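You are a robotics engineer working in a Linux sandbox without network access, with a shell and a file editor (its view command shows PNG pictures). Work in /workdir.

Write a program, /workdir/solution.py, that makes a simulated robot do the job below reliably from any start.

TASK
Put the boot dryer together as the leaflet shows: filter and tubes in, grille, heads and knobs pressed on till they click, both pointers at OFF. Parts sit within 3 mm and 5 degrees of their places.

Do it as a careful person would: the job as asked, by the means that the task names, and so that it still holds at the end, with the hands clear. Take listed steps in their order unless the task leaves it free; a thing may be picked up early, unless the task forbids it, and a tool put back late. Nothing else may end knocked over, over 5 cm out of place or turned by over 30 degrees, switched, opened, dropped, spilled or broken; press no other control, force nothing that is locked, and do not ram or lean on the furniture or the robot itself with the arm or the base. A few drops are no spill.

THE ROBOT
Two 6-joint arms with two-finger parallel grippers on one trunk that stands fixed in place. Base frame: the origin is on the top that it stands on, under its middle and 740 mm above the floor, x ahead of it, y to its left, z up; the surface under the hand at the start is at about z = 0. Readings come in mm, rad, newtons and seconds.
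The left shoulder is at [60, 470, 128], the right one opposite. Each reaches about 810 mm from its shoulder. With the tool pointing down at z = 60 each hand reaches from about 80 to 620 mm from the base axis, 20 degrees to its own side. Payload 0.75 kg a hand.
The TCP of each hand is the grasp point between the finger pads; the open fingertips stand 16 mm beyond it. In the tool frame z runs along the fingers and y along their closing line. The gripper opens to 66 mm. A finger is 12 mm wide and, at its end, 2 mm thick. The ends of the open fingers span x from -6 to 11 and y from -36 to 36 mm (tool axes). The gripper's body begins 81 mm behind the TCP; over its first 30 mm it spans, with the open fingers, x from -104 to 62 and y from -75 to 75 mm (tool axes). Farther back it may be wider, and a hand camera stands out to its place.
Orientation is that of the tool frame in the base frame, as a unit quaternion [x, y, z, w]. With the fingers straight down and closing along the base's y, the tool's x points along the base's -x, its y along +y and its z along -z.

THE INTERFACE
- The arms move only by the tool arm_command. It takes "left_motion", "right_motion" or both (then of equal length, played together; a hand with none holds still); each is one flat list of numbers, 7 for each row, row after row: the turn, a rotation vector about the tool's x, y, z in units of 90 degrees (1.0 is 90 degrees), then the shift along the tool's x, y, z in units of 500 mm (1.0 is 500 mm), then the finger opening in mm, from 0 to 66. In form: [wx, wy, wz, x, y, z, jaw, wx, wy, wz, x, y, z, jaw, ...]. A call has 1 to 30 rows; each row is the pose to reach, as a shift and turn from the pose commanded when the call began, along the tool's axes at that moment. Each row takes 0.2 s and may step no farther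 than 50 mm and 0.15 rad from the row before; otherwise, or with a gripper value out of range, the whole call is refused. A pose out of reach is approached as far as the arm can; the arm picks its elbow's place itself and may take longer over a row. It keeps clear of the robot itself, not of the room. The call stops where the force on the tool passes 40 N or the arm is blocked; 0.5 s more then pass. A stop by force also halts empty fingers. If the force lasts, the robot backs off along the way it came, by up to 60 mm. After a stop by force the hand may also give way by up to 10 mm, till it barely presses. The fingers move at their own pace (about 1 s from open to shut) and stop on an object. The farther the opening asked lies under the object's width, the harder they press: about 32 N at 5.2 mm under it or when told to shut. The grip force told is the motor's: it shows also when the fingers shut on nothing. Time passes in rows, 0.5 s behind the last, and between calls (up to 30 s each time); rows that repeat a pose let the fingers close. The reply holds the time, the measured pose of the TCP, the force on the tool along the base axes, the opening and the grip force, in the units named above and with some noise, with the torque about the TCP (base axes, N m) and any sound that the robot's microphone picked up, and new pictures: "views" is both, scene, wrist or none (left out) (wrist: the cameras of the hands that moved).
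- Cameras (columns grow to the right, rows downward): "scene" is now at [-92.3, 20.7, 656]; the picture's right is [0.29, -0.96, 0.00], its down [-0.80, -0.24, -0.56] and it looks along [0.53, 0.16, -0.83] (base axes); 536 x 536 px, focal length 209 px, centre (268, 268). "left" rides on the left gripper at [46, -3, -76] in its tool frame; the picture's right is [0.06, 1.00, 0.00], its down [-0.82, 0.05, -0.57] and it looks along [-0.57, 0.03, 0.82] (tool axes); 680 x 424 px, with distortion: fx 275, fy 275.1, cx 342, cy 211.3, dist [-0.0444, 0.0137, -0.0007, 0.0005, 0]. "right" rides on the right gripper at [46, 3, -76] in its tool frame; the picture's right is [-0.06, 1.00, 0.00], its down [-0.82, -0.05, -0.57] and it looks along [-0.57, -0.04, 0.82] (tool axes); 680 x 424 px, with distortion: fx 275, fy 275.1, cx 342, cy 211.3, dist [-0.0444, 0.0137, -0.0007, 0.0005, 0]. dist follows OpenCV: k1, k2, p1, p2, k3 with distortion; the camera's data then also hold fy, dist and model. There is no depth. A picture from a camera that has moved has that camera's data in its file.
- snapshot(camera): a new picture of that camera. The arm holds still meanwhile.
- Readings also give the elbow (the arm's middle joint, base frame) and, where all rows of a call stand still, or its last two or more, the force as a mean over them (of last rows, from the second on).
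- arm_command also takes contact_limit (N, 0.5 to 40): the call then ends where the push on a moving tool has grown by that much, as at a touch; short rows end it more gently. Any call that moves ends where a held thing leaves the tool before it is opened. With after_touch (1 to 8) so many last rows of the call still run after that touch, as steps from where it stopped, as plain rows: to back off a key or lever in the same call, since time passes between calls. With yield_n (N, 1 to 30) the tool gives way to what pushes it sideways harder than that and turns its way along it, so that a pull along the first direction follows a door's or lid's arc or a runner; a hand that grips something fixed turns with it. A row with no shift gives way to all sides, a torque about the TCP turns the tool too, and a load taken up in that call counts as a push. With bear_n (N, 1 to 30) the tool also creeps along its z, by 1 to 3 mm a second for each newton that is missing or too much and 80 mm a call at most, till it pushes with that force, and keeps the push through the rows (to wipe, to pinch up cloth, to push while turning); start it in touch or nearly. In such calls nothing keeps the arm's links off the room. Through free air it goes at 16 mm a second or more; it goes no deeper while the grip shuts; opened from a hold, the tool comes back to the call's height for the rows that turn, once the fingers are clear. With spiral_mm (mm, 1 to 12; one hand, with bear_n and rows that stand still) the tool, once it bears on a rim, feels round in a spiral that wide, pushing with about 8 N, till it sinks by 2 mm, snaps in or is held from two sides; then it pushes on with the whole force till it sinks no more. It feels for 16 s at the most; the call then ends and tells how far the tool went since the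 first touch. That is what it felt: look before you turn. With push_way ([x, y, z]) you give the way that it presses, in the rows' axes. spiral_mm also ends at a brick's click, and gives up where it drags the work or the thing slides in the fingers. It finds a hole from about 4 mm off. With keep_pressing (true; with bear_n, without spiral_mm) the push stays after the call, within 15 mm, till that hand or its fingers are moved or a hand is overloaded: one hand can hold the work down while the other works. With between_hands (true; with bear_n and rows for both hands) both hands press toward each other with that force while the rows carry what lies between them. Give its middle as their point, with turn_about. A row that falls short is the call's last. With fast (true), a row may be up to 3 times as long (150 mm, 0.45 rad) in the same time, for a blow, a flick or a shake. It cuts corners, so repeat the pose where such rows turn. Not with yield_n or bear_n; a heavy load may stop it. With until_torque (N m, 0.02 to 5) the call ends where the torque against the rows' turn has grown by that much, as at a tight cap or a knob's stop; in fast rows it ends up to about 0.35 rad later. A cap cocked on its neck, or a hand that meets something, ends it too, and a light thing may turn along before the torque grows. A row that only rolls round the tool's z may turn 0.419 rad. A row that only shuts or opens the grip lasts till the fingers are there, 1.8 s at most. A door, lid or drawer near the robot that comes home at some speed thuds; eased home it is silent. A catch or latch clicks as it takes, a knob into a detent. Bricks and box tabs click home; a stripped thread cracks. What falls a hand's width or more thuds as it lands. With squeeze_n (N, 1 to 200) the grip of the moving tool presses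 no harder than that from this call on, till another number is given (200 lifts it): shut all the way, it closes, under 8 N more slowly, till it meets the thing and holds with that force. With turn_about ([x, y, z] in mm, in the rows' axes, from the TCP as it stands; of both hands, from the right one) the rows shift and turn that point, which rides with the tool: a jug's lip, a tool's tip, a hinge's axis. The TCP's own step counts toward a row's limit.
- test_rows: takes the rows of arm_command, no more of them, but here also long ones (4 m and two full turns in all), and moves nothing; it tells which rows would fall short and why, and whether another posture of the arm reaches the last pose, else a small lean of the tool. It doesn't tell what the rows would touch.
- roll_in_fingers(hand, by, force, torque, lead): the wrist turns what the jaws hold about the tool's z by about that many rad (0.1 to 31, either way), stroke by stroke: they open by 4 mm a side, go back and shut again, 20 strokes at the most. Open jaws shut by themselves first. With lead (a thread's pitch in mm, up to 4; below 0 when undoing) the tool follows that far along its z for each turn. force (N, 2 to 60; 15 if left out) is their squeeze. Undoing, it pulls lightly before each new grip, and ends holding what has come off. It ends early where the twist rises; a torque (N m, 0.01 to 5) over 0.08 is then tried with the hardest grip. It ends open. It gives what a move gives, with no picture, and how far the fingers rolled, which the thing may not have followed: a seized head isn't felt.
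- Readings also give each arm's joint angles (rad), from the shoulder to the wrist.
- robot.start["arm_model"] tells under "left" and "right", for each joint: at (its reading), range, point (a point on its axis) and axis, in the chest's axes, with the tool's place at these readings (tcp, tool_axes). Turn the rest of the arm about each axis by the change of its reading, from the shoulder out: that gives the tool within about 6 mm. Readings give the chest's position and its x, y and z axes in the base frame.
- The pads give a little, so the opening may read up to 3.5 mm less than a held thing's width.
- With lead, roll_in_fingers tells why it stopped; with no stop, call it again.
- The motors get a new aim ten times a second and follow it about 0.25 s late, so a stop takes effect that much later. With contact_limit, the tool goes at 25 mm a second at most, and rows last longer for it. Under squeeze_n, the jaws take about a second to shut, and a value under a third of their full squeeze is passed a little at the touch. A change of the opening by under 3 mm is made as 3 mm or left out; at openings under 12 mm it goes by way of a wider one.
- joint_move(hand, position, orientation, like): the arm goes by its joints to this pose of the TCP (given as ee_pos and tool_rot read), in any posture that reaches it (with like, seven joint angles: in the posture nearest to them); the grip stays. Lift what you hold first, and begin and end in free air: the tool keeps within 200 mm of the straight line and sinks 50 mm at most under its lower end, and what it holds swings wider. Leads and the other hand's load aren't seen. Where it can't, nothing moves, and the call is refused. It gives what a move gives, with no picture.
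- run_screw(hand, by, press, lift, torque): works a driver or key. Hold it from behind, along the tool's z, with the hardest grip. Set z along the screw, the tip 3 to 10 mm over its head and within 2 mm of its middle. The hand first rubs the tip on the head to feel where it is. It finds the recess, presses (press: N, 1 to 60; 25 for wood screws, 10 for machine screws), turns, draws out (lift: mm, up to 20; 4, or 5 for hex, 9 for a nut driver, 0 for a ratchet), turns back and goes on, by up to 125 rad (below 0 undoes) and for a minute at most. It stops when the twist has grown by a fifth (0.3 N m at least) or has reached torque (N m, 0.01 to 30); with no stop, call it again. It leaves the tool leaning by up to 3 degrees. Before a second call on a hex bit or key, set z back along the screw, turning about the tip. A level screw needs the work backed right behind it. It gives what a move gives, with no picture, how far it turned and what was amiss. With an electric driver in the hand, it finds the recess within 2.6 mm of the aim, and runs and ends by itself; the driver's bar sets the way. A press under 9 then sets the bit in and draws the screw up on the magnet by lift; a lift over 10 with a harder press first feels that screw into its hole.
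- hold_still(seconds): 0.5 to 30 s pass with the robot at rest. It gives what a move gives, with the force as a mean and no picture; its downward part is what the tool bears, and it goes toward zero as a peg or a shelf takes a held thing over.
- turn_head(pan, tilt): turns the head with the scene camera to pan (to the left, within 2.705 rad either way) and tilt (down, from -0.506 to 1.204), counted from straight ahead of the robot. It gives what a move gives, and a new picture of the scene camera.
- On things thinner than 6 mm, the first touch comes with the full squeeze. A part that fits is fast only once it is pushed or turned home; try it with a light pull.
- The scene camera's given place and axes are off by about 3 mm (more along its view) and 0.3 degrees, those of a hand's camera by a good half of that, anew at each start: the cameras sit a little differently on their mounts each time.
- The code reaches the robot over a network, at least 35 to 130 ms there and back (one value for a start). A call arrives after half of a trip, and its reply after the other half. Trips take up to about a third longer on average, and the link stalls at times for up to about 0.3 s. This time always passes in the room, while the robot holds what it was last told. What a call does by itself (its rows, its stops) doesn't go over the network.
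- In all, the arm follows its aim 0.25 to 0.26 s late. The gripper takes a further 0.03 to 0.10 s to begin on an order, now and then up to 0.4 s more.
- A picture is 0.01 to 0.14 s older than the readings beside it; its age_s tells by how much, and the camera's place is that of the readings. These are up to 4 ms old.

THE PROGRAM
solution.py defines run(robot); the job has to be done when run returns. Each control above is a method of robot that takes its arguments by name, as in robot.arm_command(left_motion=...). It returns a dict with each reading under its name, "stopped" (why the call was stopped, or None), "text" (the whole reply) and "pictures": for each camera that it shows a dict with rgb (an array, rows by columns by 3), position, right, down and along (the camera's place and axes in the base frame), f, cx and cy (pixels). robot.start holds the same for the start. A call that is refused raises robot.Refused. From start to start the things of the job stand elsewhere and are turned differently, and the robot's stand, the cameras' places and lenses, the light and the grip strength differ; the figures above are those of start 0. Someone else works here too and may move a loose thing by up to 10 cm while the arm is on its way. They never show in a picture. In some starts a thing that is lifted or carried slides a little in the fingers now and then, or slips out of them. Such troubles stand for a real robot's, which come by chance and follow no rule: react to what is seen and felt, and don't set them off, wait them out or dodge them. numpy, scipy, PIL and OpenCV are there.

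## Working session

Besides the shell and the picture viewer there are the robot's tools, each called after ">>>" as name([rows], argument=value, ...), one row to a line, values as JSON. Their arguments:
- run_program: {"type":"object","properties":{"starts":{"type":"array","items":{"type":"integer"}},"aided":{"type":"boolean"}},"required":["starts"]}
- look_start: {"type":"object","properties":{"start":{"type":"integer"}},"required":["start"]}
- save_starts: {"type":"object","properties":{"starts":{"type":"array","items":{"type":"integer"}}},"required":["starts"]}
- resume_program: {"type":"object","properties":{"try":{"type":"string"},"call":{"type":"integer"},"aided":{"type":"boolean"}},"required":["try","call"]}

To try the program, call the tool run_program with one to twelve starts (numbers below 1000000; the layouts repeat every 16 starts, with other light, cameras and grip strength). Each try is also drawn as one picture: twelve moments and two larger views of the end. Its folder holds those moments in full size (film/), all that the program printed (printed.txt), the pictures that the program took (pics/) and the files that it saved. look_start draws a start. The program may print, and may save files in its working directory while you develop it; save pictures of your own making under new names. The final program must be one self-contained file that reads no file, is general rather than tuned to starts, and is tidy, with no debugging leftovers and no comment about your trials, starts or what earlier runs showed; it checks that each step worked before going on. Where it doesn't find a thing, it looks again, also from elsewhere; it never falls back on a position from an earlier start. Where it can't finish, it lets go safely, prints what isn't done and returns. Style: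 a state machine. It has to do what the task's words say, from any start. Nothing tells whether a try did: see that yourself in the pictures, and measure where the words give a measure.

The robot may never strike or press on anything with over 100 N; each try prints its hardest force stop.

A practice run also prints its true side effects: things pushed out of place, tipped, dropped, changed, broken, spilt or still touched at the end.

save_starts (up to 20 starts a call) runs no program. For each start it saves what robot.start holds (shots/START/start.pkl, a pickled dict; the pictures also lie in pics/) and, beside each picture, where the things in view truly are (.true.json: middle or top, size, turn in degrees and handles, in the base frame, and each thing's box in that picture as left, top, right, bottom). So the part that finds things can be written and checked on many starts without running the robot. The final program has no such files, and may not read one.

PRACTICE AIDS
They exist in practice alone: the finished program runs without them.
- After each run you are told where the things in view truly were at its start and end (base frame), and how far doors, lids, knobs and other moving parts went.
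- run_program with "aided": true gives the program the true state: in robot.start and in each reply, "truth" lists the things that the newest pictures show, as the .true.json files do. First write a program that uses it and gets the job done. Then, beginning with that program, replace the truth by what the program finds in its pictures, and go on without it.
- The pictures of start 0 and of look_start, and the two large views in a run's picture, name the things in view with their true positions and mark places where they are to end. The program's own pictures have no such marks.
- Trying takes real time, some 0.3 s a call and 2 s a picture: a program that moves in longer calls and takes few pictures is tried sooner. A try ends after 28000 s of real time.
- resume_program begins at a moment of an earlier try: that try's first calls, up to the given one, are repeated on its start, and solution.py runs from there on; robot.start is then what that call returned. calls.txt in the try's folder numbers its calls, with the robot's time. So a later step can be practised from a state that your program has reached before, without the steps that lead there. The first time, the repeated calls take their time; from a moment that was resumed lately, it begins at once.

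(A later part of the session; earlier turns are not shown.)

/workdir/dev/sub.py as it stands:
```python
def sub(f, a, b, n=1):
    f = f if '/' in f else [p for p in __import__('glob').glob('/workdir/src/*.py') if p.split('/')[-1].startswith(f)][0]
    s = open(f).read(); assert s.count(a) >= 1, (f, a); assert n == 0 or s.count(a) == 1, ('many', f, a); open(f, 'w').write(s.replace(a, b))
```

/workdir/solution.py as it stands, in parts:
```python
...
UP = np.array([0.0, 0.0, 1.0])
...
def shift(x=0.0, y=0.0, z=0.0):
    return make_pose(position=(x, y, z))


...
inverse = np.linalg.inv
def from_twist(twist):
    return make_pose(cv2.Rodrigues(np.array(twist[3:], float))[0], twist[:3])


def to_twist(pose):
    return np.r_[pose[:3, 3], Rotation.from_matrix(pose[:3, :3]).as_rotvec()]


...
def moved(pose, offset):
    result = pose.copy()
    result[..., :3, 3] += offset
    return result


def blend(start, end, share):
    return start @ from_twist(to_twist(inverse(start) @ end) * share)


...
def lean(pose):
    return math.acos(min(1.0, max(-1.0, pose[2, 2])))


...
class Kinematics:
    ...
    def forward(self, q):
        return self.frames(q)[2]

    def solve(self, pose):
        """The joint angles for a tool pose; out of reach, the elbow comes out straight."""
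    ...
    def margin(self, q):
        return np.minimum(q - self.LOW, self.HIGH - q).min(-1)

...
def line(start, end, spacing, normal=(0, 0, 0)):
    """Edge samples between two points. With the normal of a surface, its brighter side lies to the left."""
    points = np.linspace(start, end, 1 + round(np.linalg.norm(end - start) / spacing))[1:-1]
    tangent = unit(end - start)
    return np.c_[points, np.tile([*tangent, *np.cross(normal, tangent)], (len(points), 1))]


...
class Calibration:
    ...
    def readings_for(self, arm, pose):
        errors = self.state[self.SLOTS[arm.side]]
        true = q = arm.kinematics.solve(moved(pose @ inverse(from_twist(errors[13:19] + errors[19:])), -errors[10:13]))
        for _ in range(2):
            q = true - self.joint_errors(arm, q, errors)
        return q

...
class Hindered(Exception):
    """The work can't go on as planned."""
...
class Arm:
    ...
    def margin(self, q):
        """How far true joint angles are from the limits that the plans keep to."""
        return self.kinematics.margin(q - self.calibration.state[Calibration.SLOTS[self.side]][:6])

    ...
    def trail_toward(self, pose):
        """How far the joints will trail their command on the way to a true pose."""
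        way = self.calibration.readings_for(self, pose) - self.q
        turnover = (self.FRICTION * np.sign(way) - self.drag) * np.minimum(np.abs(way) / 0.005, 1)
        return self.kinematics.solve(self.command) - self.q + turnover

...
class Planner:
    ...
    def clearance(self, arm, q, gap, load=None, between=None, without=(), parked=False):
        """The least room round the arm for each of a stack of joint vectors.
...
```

```bash
cd /workdir; cat src/c_vision.py src/d_finding.py
```

```text
# ---------------------------------------------------------------- pictures

FINGER_OUTLINE = np.array([[10.5, -0.3, 17.5], [10.5, 3, 17.5], [22.5, 28, -39], [25, 28, -46], [25, 90, -46],
                           [-24, 90, -62], [-22, 0.8, -60], [-2, -0.3, 12]])


class View:
    """A picture with its lens. Its pose is the camera's: x to the right, y down, z along the view."""

    def __init__(self, picture):
        self.rgb = cv2.GaussianBlur(np.asarray(picture["rgb"], np.float32), (0, 0), 0.6)
        self.size = np.array(self.rgb.shape[1::-1])
        self.focal = np.array([picture["f"], picture.get("fy", picture["f"])])
        self.centre = np.array([picture["cx"], picture["cy"]])
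        self.lens = np.array(picture.get("dist", np.zeros(5)))
        axes = Rotation.from_matrix(np.array([picture["right"], picture["down"], picture["along"]]).T)
        self.pose = make_pose(axes.as_matrix(), picture["position"])
        self.covered = np.zeros(self.rgb.shape[:2], np.uint8)
        self.blockers = []

    def pixels(self, points):
        """Projects points that are given in the camera's frame."""
        flat = np.clip(points[..., :2] / np.maximum(points[..., 2:], 1.0), -4, 4)
        x, y = flat[..., 0], flat[..., 1]
        k1, k2, p1, p2 = self.lens[:4]
        square = np.minimum(x * x + y * y, 2.5)
        radial = 1 + k1 * square + k2 * square ** 2
        bent = np.stack([x * radial + 2 * p1 * x * y + p2 * (square + 2 * x * x),
                         y * radial + 2 * p2 * x * y + p1 * (square + 2 * y * y)], -1)
        return bent * self.focal + self.centre

    def project(self, points):
        return self.pixels(apply(inverse(self.pose), points))

    def cover_fingers(self, mount, gap):
        for side in (-1, 1):
            outline = (FINGER_OUTLINE + (0, gap / 2, 0)) * (1, side, 1)
            dense = np.vstack([np.linspace(a, b, 8) for a, b in zip(outline, np.roll(outline, -1, 0))])
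            cv2.fillPoly(self.covered, [np.round(self.pixels(apply(inverse(mount), dense))).astype(np.int32)], 1)
        self.covered = cv2.dilate(self.covered, np.ones((9, 9), np.uint8))

    def hull(self, points):
        """A mask of the pixels that the convex hull of the points fills."""
        local = apply(inverse(self.pose), points)
        mask = np.zeros_like(self.covered)
        if (local[:, 2] > 20).sum() > 2:
            cv2.fillConvexPoly(mask, cv2.convexHull(np.round(self.pixels(local[local[:, 2] > 20])).astype(np.int32)), 1)
        return mask

    def lookup(self, image, pixels):
        index = np.clip(np.round(pixels).astype(int), 0, self.size - 1)
        return image[index[..., 1], index[..., 0]]

    def sample(self, image, pixels):
        grid = pixels.reshape(len(pixels), -1, 2).astype(np.float32)
        values = cv2.remap(image, grid[..., 0], grid[..., 1], cv2.INTER_LINEAR, borderMode=cv2.BORDER_REPLICATE)
        return values.reshape(pixels.shape[:-1] + image.shape[2:])

    def shows(self, pixels):
        inside = ((pixels > 3) & (pixels < self.size - 4)).all(-1)
        return inside & (self.lookup(self.covered, pixels) == 0)


def hidden_by(solids, points, eye, growth):
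    """Which points lie behind one of the upright cylinders (x, y, radius, bottom, top), seen from the eye."""
    ray = eye - points
    rise = np.where(np.abs(ray[:, 2]) < 1e-6, 1e-6, ray[:, 2])
    run = np.maximum((ray[:, :2] ** 2).sum(1), 1e-9)
    hidden = np.zeros(len(points), bool)
    for x, y, radius, bottom, top in solids:
        ends = np.sort([(bottom - growth - points[:, 2]) / rise, (top + growth - points[:, 2]) / rise], 0)
        offset = points[:, :2] - (x, y)
        first, last = np.maximum(ends[0], 0), np.minimum(ends[1], 1)
        share = np.clip(-(offset * ray[:, :2]).sum(1) / run, first, np.maximum(first, last))
        hidden |= (first < last) & (np.linalg.norm(offset + share[:, None] * ray[:, :2], axis=1) < radius + growth)
    return hidden


def in_sight(view, thing, points):
    """Which of the points, given in the base frame, no other known thing hides."""
    clear = np.ones(len(points), bool)
    for other in view.blockers:
        if other is not thing:
            local = inverse(other.pose)
            own, eye = apply(local, points), apply(local, view.pose[:3, 3])
            clear &= ~hidden_by(other.kind.solids, own, eye, 1.0)
            if other.kind is HOUSING:
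                clear &= ~HOUSING.hides(own, eye)
    return clear


class Outline:
    """The visible edges of a thing at a trial pose, as they fall into a picture."""

    def __init__(self, view, thing, pose):
        local = inverse(view.pose) @ pose
        eye = inverse(local)[:3, 3]
        edges = thing.kind.edges(eye)
        edges = edges[~hidden_by(thing.kind.solids, edges[:, :3], eye, -0.05)]
        pixels = view.pixels(apply(local, edges[:, :3]))
        edges = edges[view.shows(pixels) & in_sight(view, thing, apply(pose, edges[:, :3]))]
        points = edges[:, :3]
        self.pixels = view.pixels(apply(local, points))

        def flow(directions):
            return (view.pixels(apply(local, points + 0.01 * directions)) - self.pixels) / 0.01

        self.along = unit(flow(edges[:, 3:6]))
        self.normal = self.along[:, ::-1] * (-1, 1)
        self.polarity = np.sign((flow(edges[:, 6:]) * self.normal).sum(1))
        self.flow = np.stack([flow(axis) for axis in np.eye(3)]
                             + [flow(np.cross(axis, points) / 100) * 100 for axis in np.eye(3)], -1)

    def strength(self, steps):
        """How strong an edge of the expected sort each colour step across the outline is."""
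        polarity = self.polarity.reshape((-1,) + (1,) * (steps.ndim - 2))
        return np.where(polarity == 0, np.sqrt((steps ** 2).mean(-1)), np.maximum(polarity * steps.mean(-1), 0))

    def profiles(self, view, reach):
        """The edge strength on a short line across each sample, in half pixels."""
        offsets = np.arange(-reach - 1, reach + 1.1, 0.5)
        line = self.pixels[:, None] + self.normal[:, None] * offsets[:, None]
        colours = sum(view.sample(view.rgb, line + aside * self.along[:, None]) for aside in (-1, 0, 1)) / 3
        strength = self.strength(colours[:, 2:] - colours[:, :-2])
        return offsets[1:-1], strength * view.shows(line[:, 1:-1])


@dataclass
class Fit:
    twist: np.ndarray
    covariance: np.ndarray
    matched: float
    count: int
    score: float


def rough_poses(view, thing, covariance):
    """A few twists within the uncertainty that lay the thing's outline on edges of the picture."""
    outline = Outline(view, thing, thing.pose)
    if len(outline.pixels) < 12:
        return []
    root = np.linalg.cholesky(covariance)
    doubt = np.sqrt(((outline.flow @ root) ** 2).sum((1, 2)).mean())
    starts = [np.zeros(6)]
    if doubt < 2:
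        return starts
    smooth = cv2.GaussianBlur(view.rgb, (0, 0), min(2.2, 0.7 + doubt / 8))
    slopes = [cv2.Sobel(smooth, -1, *order) / 8 * (view.covered == 0)[..., None] for order in ((1, 0), (0, 1))]
    random = np.random.default_rng(0)

    def rate(draws):
        pixels = outline.pixels[:, None] + np.einsum("nij,kj->nki", outline.flow, draws @ root.T)
        steps = sum(view.lookup(slopes[i], pixels) * outline.normal[:, i, None, None] for i in (0, 1))
        strength = outline.strength(steps)
        return (strength / (strength + 2.5)).mean(0) - 0.002 * (draws ** 2).sum(1)

    draws = random.normal(size=(int(min(5000, 400 + 12 * doubt ** 2)), 6)) * 1.4
    rating = rate(draws)
    for _ in range(3):
        best = draws[rating.argmax()]
        for scale in (4, 2):
            near = best + random.normal(size=(120, 6)) * min(0.7, scale / doubt)
            near[0] = best
            best = near[rate(near).argmax()]
        starts.append(root @ best)
        apart = np.abs(outline.flow[::6] @ root @ (draws - best).T).max(1).mean(0)
        rating[apart < 4] = -1
    return starts


def refine_pose(view, thing, covariance, twist):
    prior = inverse(covariance)
    for width in (2.5, 1.2, 0.7):
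        outline = Outline(view, thing, thing.pose @ from_twist(twist))
        count = len(outline.pixels)
        if count < 12:
            return None
        offsets, strength = outline.profiles(view, math.ceil(2.5 * width))
        before, middle, after = strength[:, :-2], strength[:, 1:-1], strength[:, 2:]
        peaks = np.where((middle >= before) & (middle > after) & (middle > 1.5), middle / (middle + 5), 0)
        places = offsets[1:-1] + 0.25 * (before - after) / np.minimum(before - 2 * middle + after, -1e-6)
        jacobian = np.einsum("ni,nij->nj", outline.normal, outline.flow)
        step, rows = np.zeros(6), np.arange(count)
        for _ in range(5):
            misses = np.where(peaks > 0, places, 99) - (jacobian @ step)[:, None]
            support = peaks / (1 + (misses / width) ** 2) ** 2
            chosen = support.argmax(1)
            weight, miss = support[rows, chosen], misses[rows, chosen]
            information = jacobian.T @ (jacobian * weight[:, None])
            step += np.linalg.solve(information + prior, jacobian.T @ (weight * miss) - prior @ (twist + step))
        twist = to_twist(from_twist(twist) @ from_twist(step))
    matched = float(((np.abs(miss) < 0.8) & (peaks[rows, chosen] > 0.3)).mean())
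    score = (weight.sum() - 0.5 * twist @ prior @ twist) / (count + 20)
    return Fit(twist, inverse(information + prior), matched, count, score)


def fit_thing(view, thing, covariance):
    """The twist that takes the thing's pose to where the picture shows it, or None if it is out of view."""
    fits = [refine_pose(view, thing, covariance, start) for start in rough_poses(view, thing, covariance)]
    return max((fit for fit in fits if fit), key=lambda fit: fit.score, default=None)


def right_way_round(view, part):
    """By how many edge samples the picture speaks for the part's ends being as they are thought, and not swapped."""
    view = copy.copy(view)
    view.blockers = [thing for thing in view.blockers if thing is not part]
    fits = [refine_pose(view, Thing(Marked(part.kind), pose), spread(1, 1, 1, 0.01, 0.01, 0.001), np.zeros(6))
            for pose in (part.pose, part.pose @ part.kind.flip)]
    return np.subtract(*[(fit.matched - 0.5) * fit.count if fit else 0.0 for fit in fits])


def pointer_angle(view, knob):
    """The way that the stripe on a knob points, in the knob's frame, or None if it doesn't show."""
    def green(angles, along, across):
        points = np.c_[grid(along, across), np.full(len(along) * len(across), knob.kind.height + 0.4)]
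        pixels = view.project(apply(knob.pose, points @ spin(2, -angles)[:, :3, :3]))
        return view.sample(view.rgb, pixels)[..., 1] * (1 if knob.kind.colour == "red" else -1)

    if unit(apply(inverse(knob.pose), view.pose[:3, 3]) - knob.kind.height * UP)[2] < math.sin(18 * DEG):
        return None
    angles, along, across = np.arange(0, 360, 2) * DEG, np.linspace(5.5, 13, 12), np.linspace(-3.5, 3.5, 29)
    rays = green(angles, along, [-1, 0, 1]).mean(1)
    plain, angle = np.median(rays), angles[rays.argmax()]
    if rays.max() - plain < 20:
        return None
    stripe = green(np.array([angle]), along, across).reshape(len(along), -1) - plain
    weight = np.maximum(stripe - 0.4 * stripe.max(1, keepdims=True), 1e-6)
    return angle + math.atan(np.polyfit(along, weight @ across / weight.sum(1), 1)[0])


# ---------------------------------------------------------------- finding things

def ramp(values, start, end):
    return np.clip((values - start) / (end - start), 0, 1)


def spots_round(centre, reach, step, heights=(0,)):
    """Spots (x, y, z, heading, pitch) within reach of the centre."""
    span = np.arange(-reach, reach + 1, step)
    spots = grid(span, span, heights, [0], [0])
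    return spots[np.hypot(*spots.T[:2]) <= reach] + (*centre, 0, 0, 0)


def placed(spots):
    poses = spin(2, spots[:, 3]) @ spin(1, spots[:, 4])
    poses[:, :3, 3] = spots[:, :3]
    return poses


def peaks(rate, spots, steps, count):
    """Up to that many spots that are rated best in their neighbourhoods, with their ratings."""
    if not len(spots):
        return
    ratings = np.concatenate([rate(batch) for batch in np.array_split(spots, 1 + len(spots) // 4000)])
    nudges = np.unique(grid(*[(-step, 0, step) for step in steps]), axis=0)
    for _ in range(count):
        if ratings.max() < 0.3:
            return
        near = np.hypot(*(spots[:, :2] - spots[ratings.argmax(), :2]).T) < 3 * steps[0]
        best = spots[near][np.argsort(-ratings[near])[:8]]
        ratings[near] = 0
        for scale in (0.6, 0.4, 0.25, 0.12):
            trials = best[:, None] + nudges * scale
            finer = rate(trials.reshape(-1, 5)).reshape(len(best), -1)
            best = trials[np.arange(len(best)), finer.argmax(1)]
        yield best[finer.max(1).argmax()], finer.max()


def spine(kind, poses):
    """Points along a part's axis."""
    return poses[..., None, :3, 3] + poses[..., None, :3, 2] * np.linspace(0.25, 0.7, 3)[:, None] * kind.height


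def doubt_about(part, aside, turn):
    """The covariance of a part's pose. One that stands or lies flat can only slide and swing."""
    free = 1.0 if abs(math.sin(2 * lean(part.pose))) > 0.1 else 0.12
    middle = shift(*(part.pose @ part.kind.middle)[:3, 3])
    return carried_over(spread(aside, aside, free * aside, free * turn, free * turn, turn), inverse(part.pose) @ middle)


def support(points, dryer):
    """The height of what lies under each point: the dryer's deck or the table."""
    own = apply(inverse(dryer.pose), points)[..., :2]
    return np.where(((own > HOUSING.LOW[:2]) & (own < HOUSING.HIGH[:2])).all(-1), HOUSING.DECK, 0.0)


def silhouette(view, thing):
    if thing.kind is LEAFLET:
        return view.hull(apply(thing.pose, LEAFLET.sheet([-215, 215], [-5, 310])))
    return np.max([view.hull(apply(thing.pose, np.vstack([circle(x, y, radius + 1.5, z, 16)[:, :3] for z in heights])))
                   for x, y, radius, *heights in thing.kind.solids], 0)


class Finder:
    """Finds things in a picture by their outlines and by how their colours stand out from the table's."""
    TABLE = grid(np.arange(-50, 560, 12), np.arange(-350, 500, 12), [0])

    def __init__(self, view, known):
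        self.view = view
        view.blockers = list(known)
        self.taken = np.max([view.covered] + [silhouette(view, thing) for thing in known], 0)
        self.dryer = next((thing for thing in known if thing.kind is HOUSING), None)
        housing = deck = np.zeros_like(self.taken)
        if self.dryer:
            corners = apply(self.dryer.pose, grid(*zip(HOUSING.LOW - 3, HOUSING.HIGH + 3)))
            housing, deck = view.hull(corners), view.hull(corners[1::2]) & (self.taken == 0)

        red, green, blue = np.moveaxis(np.log((view.rgb + 8) / (330 - view.rgb)), -1, 0)
        self.over_deck = green - (np.median(green[deck > 0]) if deck.any() else 0)
        tones = np.stack([blue - red, green - (red + blue) / 2, green], -1)
        pixels = view.project(self.TABLE)
        pixels = pixels[view.shows(pixels) & (view.lookup(self.taken | housing, pixels) == 0)]
        tones -= np.median(view.lookup(tones, pixels) if len(pixels) else tones.reshape(-1, 3), 0)
        plain = np.float32((np.abs(tones) < (0.15, 0.06, 0.7)).all(-1) & (self.taken | housing == 0))[..., None]
        tones -= cv2.GaussianBlur(tones * plain, (0, 0), 20) / (cv2.GaussianBlur(plain, (0, 0), 20)[..., None] + 0.02)
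        self.tones = tones * np.float32((2, 2, 1))

        cool, green, light = np.moveaxis(tones, -1, 0)
        neutral = ramp(cool, 0.07, 0.2) * ramp(cool, 1.25, 1.0) * ramp(green, 0.25, 0.12)
        self.maps = {"white": neutral * np.where(housing, ramp(self.over_deck, 0.1, 0.45), ramp(light, -1.5, -1.0)),
                     "black": neutral * np.where(housing, ramp(self.over_deck, -0.3, -0.6), ramp(light, -0.35, -0.65)),
                     "grey": neutral * ramp(cool, 0.35, 0.5) * ramp(light - cool, -0.4, -0.65),
                     "paper": neutral * (1 - housing),
                     "blue": ramp(cool, 0.8, 1.2) * ramp(green, 0.25, 0.1),
                     "teal": ramp(cool, 0.5, 0.9) * ramp(green, 0.12, 0.28),
                     "red": ramp(cool, -0.2, -0.5) * ramp(green, -0.25, -0.5),
                     "orange": ramp(cool, -0.1, -0.3) * ramp(green, -0.6, -0.4)}

    def claim(self, thing):
        """Takes a thing's pixels out of the search for others."""
        self.taken |= silhouette(self.view, thing)
        self.view.blockers.append(thing)

    def share(self, colour, pixels, unknown):
        """The mean likeness to a colour over each row of pixels. Those that tell nothing count less, as unknown."""
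        free = self.view.shows(pixels) & (self.view.lookup(self.taken, pixels) == 0)
        return np.average(np.where(free, self.view.lookup(self.maps[colour], pixels), unknown), -1, 0.4 + 0.6 * free)

    def contrast(self, first, second):
        step = np.linalg.norm(self.view.lookup(self.tones, first) - self.view.lookup(self.tones, second), axis=-1)
        return np.where(self.view.shows(first) & self.view.shows(second), step / (step + 0.25), 0.3)

    def darkness(self, spots, around):
        light = [self.view.lookup(self.tones[..., 2], pixels).mean(-1) for pixels in (spots, around)]
        return np.where(self.view.shows(spots).all(-1), ramp(light[1] - light[0], 0, 0.7), 0.3)

    def vacant(self, seat):
        """Whether the black mouth of the collar round a tube's seat shows."""
        pixels = self.view.project(apply(seat, circle(0, 0, 6, 21, 4)[:, :3]))
        return self.view.shows(pixels).all() and self.view.lookup(self.over_deck, pixels).mean() < -1.0

    def marks(self, poses, points):
        return self.view.project(np.einsum("nij,kj->nki", poses[:, :3, :3], points) + poses[:, None, :3, 3])

    def rate_dryer(self, poses):
        rim = np.vstack([grid(np.linspace(-140, 140, 7), [-90, 86]), grid([-160, 160], np.linspace(-70, 70, 4))])
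        out = np.sign(rim) * (np.abs(rim) > (150, 80))
        deck = self.share("grey", self.marks(poses, np.c_[rim - 8 * out, np.full(len(rim), 66)]), 0.6)
        beyond = np.minimum(*[self.share("grey", self.marks(poses, np.c_[rim + 8 * out, np.full(len(rim), z)])[..., None, :], 0.3)
                              for z in (0, 66)])
        plain = self.marks(poses, np.array([(x, y, 66) for x in (-110, 110) for y in (-70, 60)]))
        sockets = [self.darkness(self.marks(poses, circle(x, y, inner - 8, top - 4, 4)[:, :3]), plain)
                   for x, y, _, inner, top in HOUSING.COLLARS[:4]]
        return 0.7 * (deck - beyond.mean(1)) + 0.3 * np.mean(sockets, 0)

    def rate_leaflet(self, poses):
        inner, outer = ([LEAFLET.sheet([-210 - by, 210 + by], np.linspace(20, 290, 8)),
                         LEAFLET.sheet(np.linspace(-190, 190, 8), [-by, 306 + by])] for by in (-7, 7))
        inner, outer = self.marks(poses, np.vstack(inner)), self.marks(poses, np.vstack(outer))
        panel = self.darkness(self.marks(poses, LEAFLET.sheet([45, 105, 165], [50, 75])),
                              self.marks(poses, LEAFLET.sheet([-170, -20, 195], [50, 75])))
        facing = ((self.view.pose[:3, 3] - poses[:, :3, 3]) * poses[:, :3, 1]).sum(1) < 0
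        return facing * (0.4 * self.share("paper", inner, 0.7) - 0.2 * self.share("paper", outer, 0.4)
                         + 0.5 * self.contrast(inner, outer).mean(1) + 0.2 * panel)

    def rate_part(self, kind, poses):
        view, axis = self.view, poses[:, None, :3, 2]
        sight = view.pose[:3, 3] - (poses[:, None, :3, 3] + axis * kind.height / 2)
        margin = np.maximum(1.5 * np.linalg.norm(sight, axis=-1, keepdims=True) / view.focal[0], 2.5)
        sight = unit(sight)
        across = unit(np.cross(axis, sight) + 1e-6 * poses[:, None, :3, 0])
        along, steep = np.cross(sight, across), (axis * sight).sum(-1, keepdims=True)
        arc = np.linspace(0, math.pi, 7)[1:-1]
        sides = np.linspace(0.12, 0.88, 2 + int(kind.height // 20)) * kind.height
        angles = np.r_[arc, -arc, 0 * sides, 0 * sides + math.pi][:, None]
        heights = np.r_[0 * arc + kind.height, 0 * arc, sides, sides][:, None]
        radii = np.interp(heights, *np.array(kind.profile).T[::-1])
        middle = poses[:, None, :3, 3] + axis * heights
        rim = middle + radii * (np.cos(angles) * across + np.sin(angles) * np.abs(steep) * along)
        out = unit(np.cos(angles) * np.maximum(np.abs(steep), 0.3) * across + np.sin(angles) * along)
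        inner, outer = view.project(rim - margin * out), view.project(rim + margin * out)
        core = view.project(poses[:, None, :3, 3] + axis * sides[:, None])
        fill = self.share(kind.colour, np.concatenate([inner, core], 1), 0.5)
        rating = fill * (0.6 + 0.5 * self.contrast(inner, outer).mean(1)) - 0.4 * self.share(kind.colour, outer, 0.2)
        if kind.bore:
            mouth = self.darkness(self.marks(poses, circle(0, 0, 2, kind.height, 3)[:, :3]), core)
            rating += np.where(axis[:, 0, 2] > 0.5, 0.3 * (mouth - 0.7), 0)
        return rating

    def sharpness(self, points):
        """The pixels to a millimetre with which each point shows; none where it is hidden."""
        view, eye, local = self.view, self.view.pose[:3, 3], inverse(self.dryer.pose)
        pixels = view.project(points)
        free = view.shows(pixels) & (view.lookup(self.taken, pixels) == 0)
        free[free] = ~HOUSING.hides(apply(local, points[free]), apply(local, eye))
        return free * view.focal[0] / np.linalg.norm(points - eye, axis=-1)

    def best_pose(self, rate, places, headings, least):
        spots = (places[:, None] + np.outer(headings, (0, 0, 0, 1, 0))).reshape(-1, 5)
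        spot, rating = max(peaks(lambda spots: rate(placed(spots)), spots, (16, 16, 0, 8 * DEG, 0), 6),
                           key=lambda peak: peak[1], default=(None, 0))
        return placed(spot[None])[0] if rating > least else None

    def find_dryer(self, centre, reach, headings):
        """The dryer's pose, or None."""
        places = spots_round(centre, reach, 16)
        grey = self.share("grey", self.view.project(places[:, None, :3] + HOUSING.DECK * UP), 0) > 0.3
        pose = self.best_pose(self.rate_dryer, places[grey], headings, 0.4)
        if pose is not None:
            fit = fit_thing(self.view, Thing(HOUSING, pose), spread(5, 5, 0.1, 0.001, 0.001, 0.025))
            if fit and fit.matched > 0.55:
                return pose @ from_twist(fit.twist)
        return None

    def find_leaflet(self, centre, reach):
        """The leaflet's pose, or None."""
        return self.best_pose(self.rate_leaflet, spots_round(centre, reach, 16), np.arange(0, 360, 8) * DEG, 0.68)


class PartSearch:
    """Finds parts in their seats, and standing or lying on the table or the deck; in several pictures also leaning."""
    MIDDLE, REACH = (200, 0), 620

    def __init__(self, views, known, seats):
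        self.finders, self.known, self.seats = [Finder(view, known) for view in views], known, seats

    def room(self, points):
        return np.min([thing_distance(points, thing) for thing in self.known], 0)

    def unlikely(self, part):
        """A handicap for a part that is on its head, reaches into something, or leans without a thing to lean on."""
        skin = apply(part.pose, np.vstack([circle(0, 0, part.kind.radius, z, 24)[:, :3]
                                           for z in np.linspace(0, part.kind.height, 3 + int(part.kind.height // 8))]))
        room, leans = self.room(skin).min(), abs(math.sin(2 * lean(part.pose))) > 0.1
        return (0.15 * ramp(lean(part.pose), 100 * DEG, 150 * DEG) + 0.5 * ramp(skin[:, 2].min(), -4, -12)
                + leans * 0.5 * (ramp(room, 5, 15) + ramp(room, -9, -18)))

    def pooled(self, points, value):
        """For each row of points, the mean of value(finder, rows) over the pictures, by how sharply they show it."""
        total, weights = np.zeros(len(points)), np.full(len(points), 1e-6)
        for finder in self.finders:
            weight = finder.sharpness(points).mean(1)
            rows = np.flatnonzero(weight)
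            if len(rows):
                total[rows] += weight[rows] * value(finder, rows)
                weights += weight
        return total / weights

    def rate(self, kind, poses):
        return self.pooled(spine(kind, poses), lambda finder, rows: finder.rate_part(kind, poses[rows]))

    def edge_score(self, part):
        def score(finder, _):
            fit = refine_pose(finder.view, part, doubt_about(part, 2, 0.02), np.zeros(6))
            return fit.score if fit else 0

        return self.pooled(spine(part.kind, part.pose[None]), score)[0]

    def postures(self, kind):
        """For each way to rest: places of the part's middle, its turns (heading, pitch), search steps and a handicap."""
        places = spots_round(self.MIDDLE, self.REACH, 7)
        places[:, 2] = support(places[:, :3], self.finders[0].dryer)
        yield places + (0, 0, kind.height / 2, 0, 0), grid([0], [0]), (7, 7, 0, 0, 0), 0.0
        yield places + (0, 0, kind.radius, 0, 0), grid(np.arange(0, 180, 12), [90]), (7, 7, 0, 12 * DEG, 0), 0.05
        if len(self.finders) > 1:
            places = spots_round(self.MIDDLE, self.REACH, 12, np.arange(kind.radius, 150, 12))
            room = self.room(places[:, :3])
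            places = places[(room > kind.radius / 3) & (room < math.hypot(kind.radius, kind.height / 2) + 4)]
            yield places, grid(np.arange(0, 360, 30), (30, 55, 78)), (10, 10, 10, 25 * DEG, 20 * DEG), 0.12

    def proposals(self, kind):
        """Parts of a kind that may be there by their colour, each with the score of its edges."""
        def poses(spots):
            return placed(spots) @ inverse(kind.middle)

        for part in [Thing(*seat) for seat in self.seats if seat[0] is kind]:
            yield part, self.edge_score(part) - 0.05
        for places, turns, steps, handicap in self.postures(kind):
            middles = places[:, None, :3]
            likeness = self.pooled(middles, lambda finder, rows: finder.share(
                kind.colour, finder.view.project(middles[rows]), 0))
            places = places[likeness > (0.6 if steps[2] else 0.3)]
            spots = (places[:, None] + np.c_[np.zeros((len(turns), 3)), turns * DEG]).reshape(-1, 5)
            for spot, _ in peaks(lambda spots: self.rate(kind, poses(spots)), spots, steps, 5):
                for pose in poses(spot[None]) @ np.array([np.eye(4), kind.flip]):
                    part = Thing(kind, pose)
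                    yield part, self.edge_score(part) - handicap - self.unlikely(part)

    def find(self, kinds, least):
        """Those of the wanted parts that show well enough, the best match first."""
        wanted, found = list(kinds), []
        trials = [trial for kind in dict.fromkeys(kinds) for trial in self.proposals(kind)]
        while trials:
            ratings = [edges + self.rate(part.kind, part.pose[None])[0] for part, edges in trials]
            if max(ratings) < least:
                break
            part = trials[np.argmax(ratings)][0]
            part.rating = max(ratings)
            found.append(part)
            wanted.remove(part.kind)
            for finder in self.finders:
                finder.claim(part)
            trials = [trial for trial in trials if trial[0].kind in wanted]
        return found
```

```bash
cd /workdir; cat dev/debug.py dev/sab.py dev/rel.py
```

```text
# ================= development wrapper =================
import pickle as _pk, os as _os, time as _time
np.set_printoptions(precision=1, suppress=True, linewidth=200)
_LOG = open('trace.txt', 'w') if __name__ != 'solution' or not _os.path.exists('dev') else None
_print = print
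def log(*a): _print(*a, file=_LOG, flush=True)
def print(*a): log('!!', *a); _print(f'#{_R.n}', *a)
class _Rec:
    def __init__(s, robot):
        s._r = robot; s.start = robot.start; s.Refused = robot.Refused; s.log = [('start', {}, s._strip(robot.start))]; s.n = 0; s.truth = robot.start.get('truth'); s.clock = 0
    def _strip(s, r):
        r = dict(r)
        if 'pictures' in r: r['pictures'] = {c: {k: (v if k != 'rgb' else int(np.asarray(v)[::7, ::7].astype(int).sum())) for k, v in p.items()} for c, p in r['pictures'].items()}
        return r
    def __getattr__(s, name):
        def call(**kw):
            r = getattr(s._r, name)(**kw); s.n += 1; s.log.append((name, kw, s._strip(r)))
            s.truth = r.get('truth', s.truth); s.clock = r.get('clock', s.clock)
            if name != 'snapshot':
                extra = [l for l in r['text'].split('\n') if not l.startswith(('clock', 'left_', 'right_', 'chest', 'head pan', 'left joints allow', 'right joints allow'))]
                if extra or r['stopped']: log(f'   #{s.n} t={s.clock} {name}', {k: v for k, v in kw.items() if 'motion' not in k}, '|', ' / '.join(extra)[:300])
            return r
        return call
_R = None
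_fit_thing = fit_thing
def fit_thing(view, thing, covariance):
    f = _fit_thing(view, thing, covariance)
    if f: log(f'   #{_R.n} fit{"" if view.size[0] == 680 else "-scene"} {thing.kind.name}: m={f.matched:.2f} n={f.count} s={f.score:.2f} d={f.twist[:3]} {np.degrees(f.twist[3:])}')
    else: log(f'   #{_R.n} fit {thing.kind.name}: none')
    _R.fits.append((_R.n, thing.kind.name, thing.pose.copy(), covariance, view.pose.copy(), [(o.kind.name, o.pose.copy()) for o in view.blockers if o is not thing], f and dict(vars(f))))
    return f
def _tr(p):
    c = apply(p.pose, (0, 0, p.kind.height / 2)); T = [o for o in (_R.truth or []) if o['name'] == p.kind.name]
    if not T: return ''
    o = min(T, key=lambda o: np.linalg.norm(o['centre'] - c)); return f" truth {o['centre']} yaw {o['yaw']} tilt {o['tilt']}"
def _desc(p): return f"{p.kind.name}@{apply(p.pose, (0, 0, p.kind.height / 2))} lean {lean(p.pose) / DEG:.0f} yaw {heading(p.pose) / DEG:.1f}"
def _wrap(cls, name, after=None, before=None):
    f = getattr(cls, name)
    def g(self, *a, **k):
        if before: before(self, *a, **k)
        r = f(self, *a, **k)
        if after: after(self, r, *a, **k)
        return r
    g.__name__ = name; setattr(cls, name, g)
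def _state(name):
    def before(j):
        log(f'#{_R.n} t={_R.clock} cpu={_time.process_time():.0f} {name.upper()}' + (f' {j.arm.side} {_desc(j.part)} tilt {180 - lean(j.tool) / DEG:.0f} aside={j.aside is not None}' if name == 'approach' else ''))
        _R.states.append((_R.n, name, [(t.kind.name, t.pose.copy()) for t in j.bench.things]))
    _wrap(Job, name, before=before)
for _n in 'stow survey calibrate search choose inspect approach take lift carry align press stroke release twist verify tamp put_aside follow_slip recover give_up'.split(): _state(_n)
_wrap(PartSearch, 'find', lambda s, r, kinds, least: log(f'   #{_R.n} search', [k.name for k in kinds] if len(kinds) < 5 else len(kinds), least, *[f'\n      {_desc(p)} r={p.rating:.2f}{_tr(p)}' for p in r]))
_wrap(Bench, 'lose', lambda s, r, p: log('   lost', _desc(p)))
_wrap(Arm, 'settle', lambda s, r, pose, point, *a, **k: log('   settled', apply(s.pose, point) - apply(pose, point), np.degrees(to_twist(s.pose @ inverse(pose))[3:]), f'#{_R.n}'))
_wrap(Arm, 'push', lambda s, r, pose, trail, force: log(f'   #{_R.n} push {force:.0f} h={s.pose[2, 3] - _J.over(0)[2, 3]:.1f} off', apply(s.pose, _J.grip[:3, 3])[:2] - apply(pose, _J.grip[:3, 3])[:2], 'F', s.force, 'gap', s.gap))
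_wrap(Job, 'look_in_hand', lambda j, r: log('   pads in part', apply(inverse(j.grip), PAD * UP), 'gap', j.arm.gap, _desc(j.part), _tr(j.part)))
_wrap(Job, 'verify', lambda j, r: log('   RESULT', _desc(j.part), 'rel', (inverse(j.bench.goal(j.step)) @ j.part.pose)[:3, 3], r.__name__, f'turn {heading(inverse(j.bench.goal(j.step)) @ j.part.pose) / DEG:.1f}', _tr(j.part)))
def run(robot):
    global _R, _J
    _R = _Rec(robot); _R.fits = []; _R.states = []
    try: _J = Job(_R); _J.run()
    except Exception:
        import traceback; log(traceback.format_exc()); raise
    finally: _pk.dump((_R.log, _R.fits), open('log.pkl', 'wb')); _pk.dump(_R.states, open('states.pkl', 'wb')); _print(f'calls {_R.n} cpu {_time.process_time():.0f}')

# ================= drop test (development) =================
_dropped, _lift, _srng = set(), Job.lift, []
def lift(self):
    state = _lift(self)
    if not _srng: _srng.append(np.random.default_rng(int(abs(self.robot.start['left_ee_pos'][0] * 1000 + self.robot.start['right_ee_pos'][1] * 10)) + SAB_SEED))
    rng, arm, key = _srng[0], self.arm, self.bench.steps.index(self.step)
    if self.aside is not None or key in _dropped or self.part.kind.name not in SAB_KINDS: return state
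    _dropped.add(key)
    if rng.uniform() > SAB_SHARE: return state
    self.turn = self.planner.arrival(arm, self.part, self.bench.goal(self.step), inverse(self.grip))
    route = self.turn is not None and self.planner.route(arm, self.over(self.step.entry + 25), arm.gap, self.load, without=(self.part,))
    if not route: return state
    poses = []; arm.play = poses.extend; arm.check_arrival = len; arm.travel(route); del arm.play, arm.check_arrival
    k = max(2, int(len(poses) * rng.uniform(0.2, 1.05))); arm.play(poses[:k]); angle = 0
    if rng.uniform() < SAB_TUMBLE:
        for a in rng.permutation([-80, -65, -50, 50, 65, 80]):
            for rise in (0, 40, 80):
                P = moved(arm.pose, rise * UP) @ spin(1, a * DEG)
                if not angle and self.planner.rate(arm, np.array([[blend(arm.pose, P, s) for s in (0.3, 0.6, 1)]]), arm.gap, load=self.load, without=(self.part,))[0] < np.inf:
                    arm.move(P); angle = a
    arm.jaw = OPEN; arm.play([arm.command] * 3 if angle else (poses[k:k + 3] + [poses[min(k + 2, len(poses) - 1)]] * 3))
    print('DROP', self.part.kind.name, f'{k}/{len(poses)} angle {angle} from', (arm.pose @ self.grip)[:3, 3].round(), [(o['centre'], o['tilt']) for o in _R.truth if o['name'] == self.part.kind.name])
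    raise Slipped('dropped')
Job.lift = lift
SAB_KINDS = 'air filter, filter grille, heat knob, timer knob, glove tube, boot tube, glove head, boot head'
SAB_SEED, SAB_TUMBLE = 1, 0.3
SAB_SHARE = 0.3

# ================= release log (development) =================
_count, _verify, _let_go, _ease, _rrng, _stat = {}, Job.verify, Job.let_go, Arm.ease_grip, np.random.default_rng(5), []
def _own(j):
    c = apply(j.part.pose, (0, 0, j.part.kind.height / 2)); T = [o for o in _R.truth if o['name'] == j.part.kind.name]
    return min(T, key=lambda o: np.linalg.norm(o['centre'] - c)) if T else dict(tilt=-1, centre=[0, 0, 0])
def _all(): return [(o['name'], np.array(o['centre']), o['tilt']) for o in _R.truth if 'tube' in o['name'] or 'dryer' in o['name'] or 'head' in o['name']]
def ease_grip(self): self.t0 = _own(_J)['tilt']; _ease(self)
Arm.ease_grip = ease_grip
def let_go(self):
    if self.aside is not None or not (self.part.kind.bore or self.step.below): return _let_go(self)
    self.arm.relax(); pre, me = _all(), _own(self); est = lean(inverse(self.bench.goal(self.step)) @ self.part.pose) / DEG
    self.open_up(self.arm.pose, 55); mid = _all(); _let_go(self); post = _all()
    worst = max(min(np.abs(c - d).sum() + abs(t - u) * (np.abs(c - me['centre']).sum() > 0) for n2, d, u in pre if n2 == n) - 6 * (n == self.part.kind.name or 'tube' in n and bool(self.step.below)) * (np.hypot(*(c - me['centre'])[:2]) < 15) for L in (mid, post) for n, c, t in L if any(p[0] == n for p in pre))
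    log(f"   #{_R.n} REL {self.part.kind.name} before {getattr(self.arm, 't0', -1) } tilt {me['tilt']} est {est:.1f} z {me['centre'][2]} after {_own(self)['tilt']} worst {worst:.0f}" + ' BAD' * int(worst > 2))
Job.let_go = let_go
```

```bash
cd /workdir; for d in runs/01[1-9]* runs/02[0-7]*; do n=$(grep -c "left the tool" $d/trace.txt 2>/dev/null); e=$(grep -E "put together|Not done" $d/trace.txt 2>/dev/null | cut -c1-60); dr=$(grep -c DROP $d/trace.txt 2>/dev/null); echo "$(basename $d) slips=$n drops=$dr $e"; done | column -c 220 | head -90
```

```text
bash: column: command not found
```

```bash
cd /workdir; for d in runs/01[1-9]* runs/02[0-7]*; do [ -f $d/trace.txt ] || continue; n=$(grep -c "left the tool" $d/trace.txt); e=$(grep -E "put together|Not done" $d/trace.txt | cut -c4-16); dr=$(grep -c DROP $d/trace.txt); echo "$(basename $d | sed s/_start/_/) s$n d$dr $e"; done | paste - - - - 
```

```text
011_12 s0 d0 The boot drye	011_3 s0 d0 Not done: air	012_3 s0 d0 Not done: boo	012_8 s0 d0 Not done: boo
013_16 s0 d0 The boot drye	013_17 s1 d0 Not done: glo	013_18 s0 d0 Not done: air	013_19 s0 d0 Not done: glo
013_20 s0 d0 Not done: glo	013_21 s0 d0 Not done: glo	013_22 s0 d0 Not done: air	013_23 s0 d0 The boot drye
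014_18 s0 d0 The boot drye	014_20 s0 d0 The boot drye	014_21 s0 d0 The boot drye	014_24 s0 d0 The boot drye
014_25 s0 d0 The boot drye	014_26 s0 d0 Not done: glo	015_27 s1 d4 Not done: tim	015_28 s0 d3 Not done: hea
015_29 s0 d3 Not done: hea	015_30 s0 d6 Not done: glo	017_0 s0 d0 	017_9 s0 d0 
018_32 s0 d0 The boot drye	018_33 s0 d0 The boot drye	018_34 s0 d0 The boot drye	018_35 s0 d0 Not done: glo
018_36 s0 d0 The boot drye	018_37 s0 d0 The boot drye	018_38 s1 d0 The boot drye	018_39 s0 d0 The boot drye
019_40 s0 d0 The boot drye	019_41 s0 d0 The boot drye	019_42 s1 d0 The boot drye	019_43 s1 d0 The boot drye
019_44 s0 d0 The boot drye	019_45 s0 d0 The boot drye	019_46 s0 d0 Not done: hea	019_47 s0 d0 The boot drye
026_34 s0 d0 The boot drye	026_36 s0 d0 The boot drye	026_40 s0 d0 Not done: glo	026_46 s0 d0 The boot drye
027_48 s0 d0 The boot drye	027_49 s1 d0 The boot drye	027_50 s1 d0 The boot drye	027_51 s0 d0 The boot drye
027_52 s0 d0 The boot drye	027_53 s0 d0 The boot drye	027_54 s0 d0 The boot drye	027_55 s0 d0 The boot drye
```

```bash
cd /workdir; cp -r src /tmp/src_v20; cat dev/sub.py; cat > /tmp/p.py <<'EOF'
import sys; sys.path.insert(0, '/workdir/dev')
from sub import sub
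sub('e', '''    def move(self, pose, step=20.0):
        """Moves a short way through free air to a true pose."""
        goal = self.calibration.readings_for(self, pose)
        if lean(inverse(self.pose) @ pose) > 0.5 or np.abs(goal - self.q).max() > 1.2 or self.kinematics.margin(goal) < -0.25:
            raise Hindered(f"the {self.side} hand can't get there in a straight line")
        command = self.kinematics.forward(goal + self.trail_toward(pose))
''', '''    def reaches(self, pose):
        """Whether the hand can go to a true pose in a straight line."""
        goal = self.calibration.readings_for(self, pose)
        return (lean(inverse(self.pose) @ pose) < 0.5 and np.abs(goal - self.q).max() < 1.2
                and self.kinematics.margin(goal) > -0.25)

    def move(self, pose, step=20.0):
        """Moves a short way through free air to a true pose."""
        if not self.reaches(pose):
            raise Hindered(f"the {self.side} hand can't get there in a straight line")
        command = self.kinematics.forward(self.calibration.readings_for(self, pose) + self.trail_toward(pose))
''')
sub('h', '''        """Draws the hand back along its fingers and then up, as far as there is room."""
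        for move in (lambda pose: pose @ shift(z=-50), lambda pose: moved(pose, 50 * UP)):
            q = arm.kinematics.solve(np.array([arm.pose, move(arm.pose)]))
            room = self.planner.clearance(arm, q, arm.gap, without=(self.bench.held,))
            if arm.margin(q[1]) > -0.06 and room[1] > min(room[0] - 2, 10):
                arm.move(move(arm.pose))
''', '''        """Draws the hand back along its fingers, if they are empty, and then up, as far as there is room."""
        holding = arm is self.arm and self.bench.held
        for back, rise in ((0, 40),) if holding else ((50, 0), (0, 50)):
            pose = moved(arm.pose @ shift(z=-back), rise * UP)
            q = arm.kinematics.solve(np.array([arm.pose, pose]))
            room = self.planner.clearance(arm, q, arm.gap, without=(self.bench.held,))
            if arm.reaches(pose) and (holding or arm.margin(q[1]) > -0.06) and room[1] > min(room[0] - 2, 10):
                arm.move(pose)
''')
sub('h', '''                if arm is self.arm and self.bench.held:
                    arm.move(moved(arm.pose, 40 * UP))
                    continue
                if arm is self.arm and self.part:
''', '''                if arm is self.arm and self.part and not self.bench.held:
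''')
sub('d', '''            part.rating = max(ratings)
''', '')
sub('a', '''def blend(start, end, share):
    return start @ from_twist(to_twist(inverse(start) @ end) * share)


''', '')
EOF
python3 /tmp/p.py
cat > dev/build.sh <<'EOF'
#!/bin/bash
# build.sh [dev|final] [ext.py]
cd /workdir
if [ "$1" = final ]; then cat src/*.py > solution.py; else cat src/*.py $2 dev/debug.py | sed 's/^            found.append(part)$/            found.append(part); part.rating = max(ratings)/' > solution.py; fi
python3 -c "import solution"
EOF
sed -i 's/^_dropped, _lift, _srng = .*/&\ndef blend(start, end, share): return start @ from_twist(to_twist(inverse(start) @ end) * share)/' dev/sab.py
dev/build.sh dev; grep -n "rating = max" solution.py; grep -c DROP solution.py; tail -3 src/h_job.py; python3 -m pyflakes solution.py 2>&1 | head
```

```text
def sub(f, a, b, n=1):
    f = f if '/' in f else [p for p in __import__('glob').glob('/workdir/src/*.py') if p.split('/')[-1].startswith(f)][0]
    s = open(f).read(); assert s.count(a) >= 1, (f, a); assert n == 0 or s.count(a) == 1, ('many', f, a); open(f, 'w').write(s.replace(a, b))
738:        spot, rating = max(peaks(lambda spots: rate(placed(spots)), spots, (16, 16, 0, 8 * DEG, 0), 6),
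836:            found.append(part); part.rating = max(ratings)
0

def run(robot):
    Job(robot).run()
python3.13: No module named pyflakes
```

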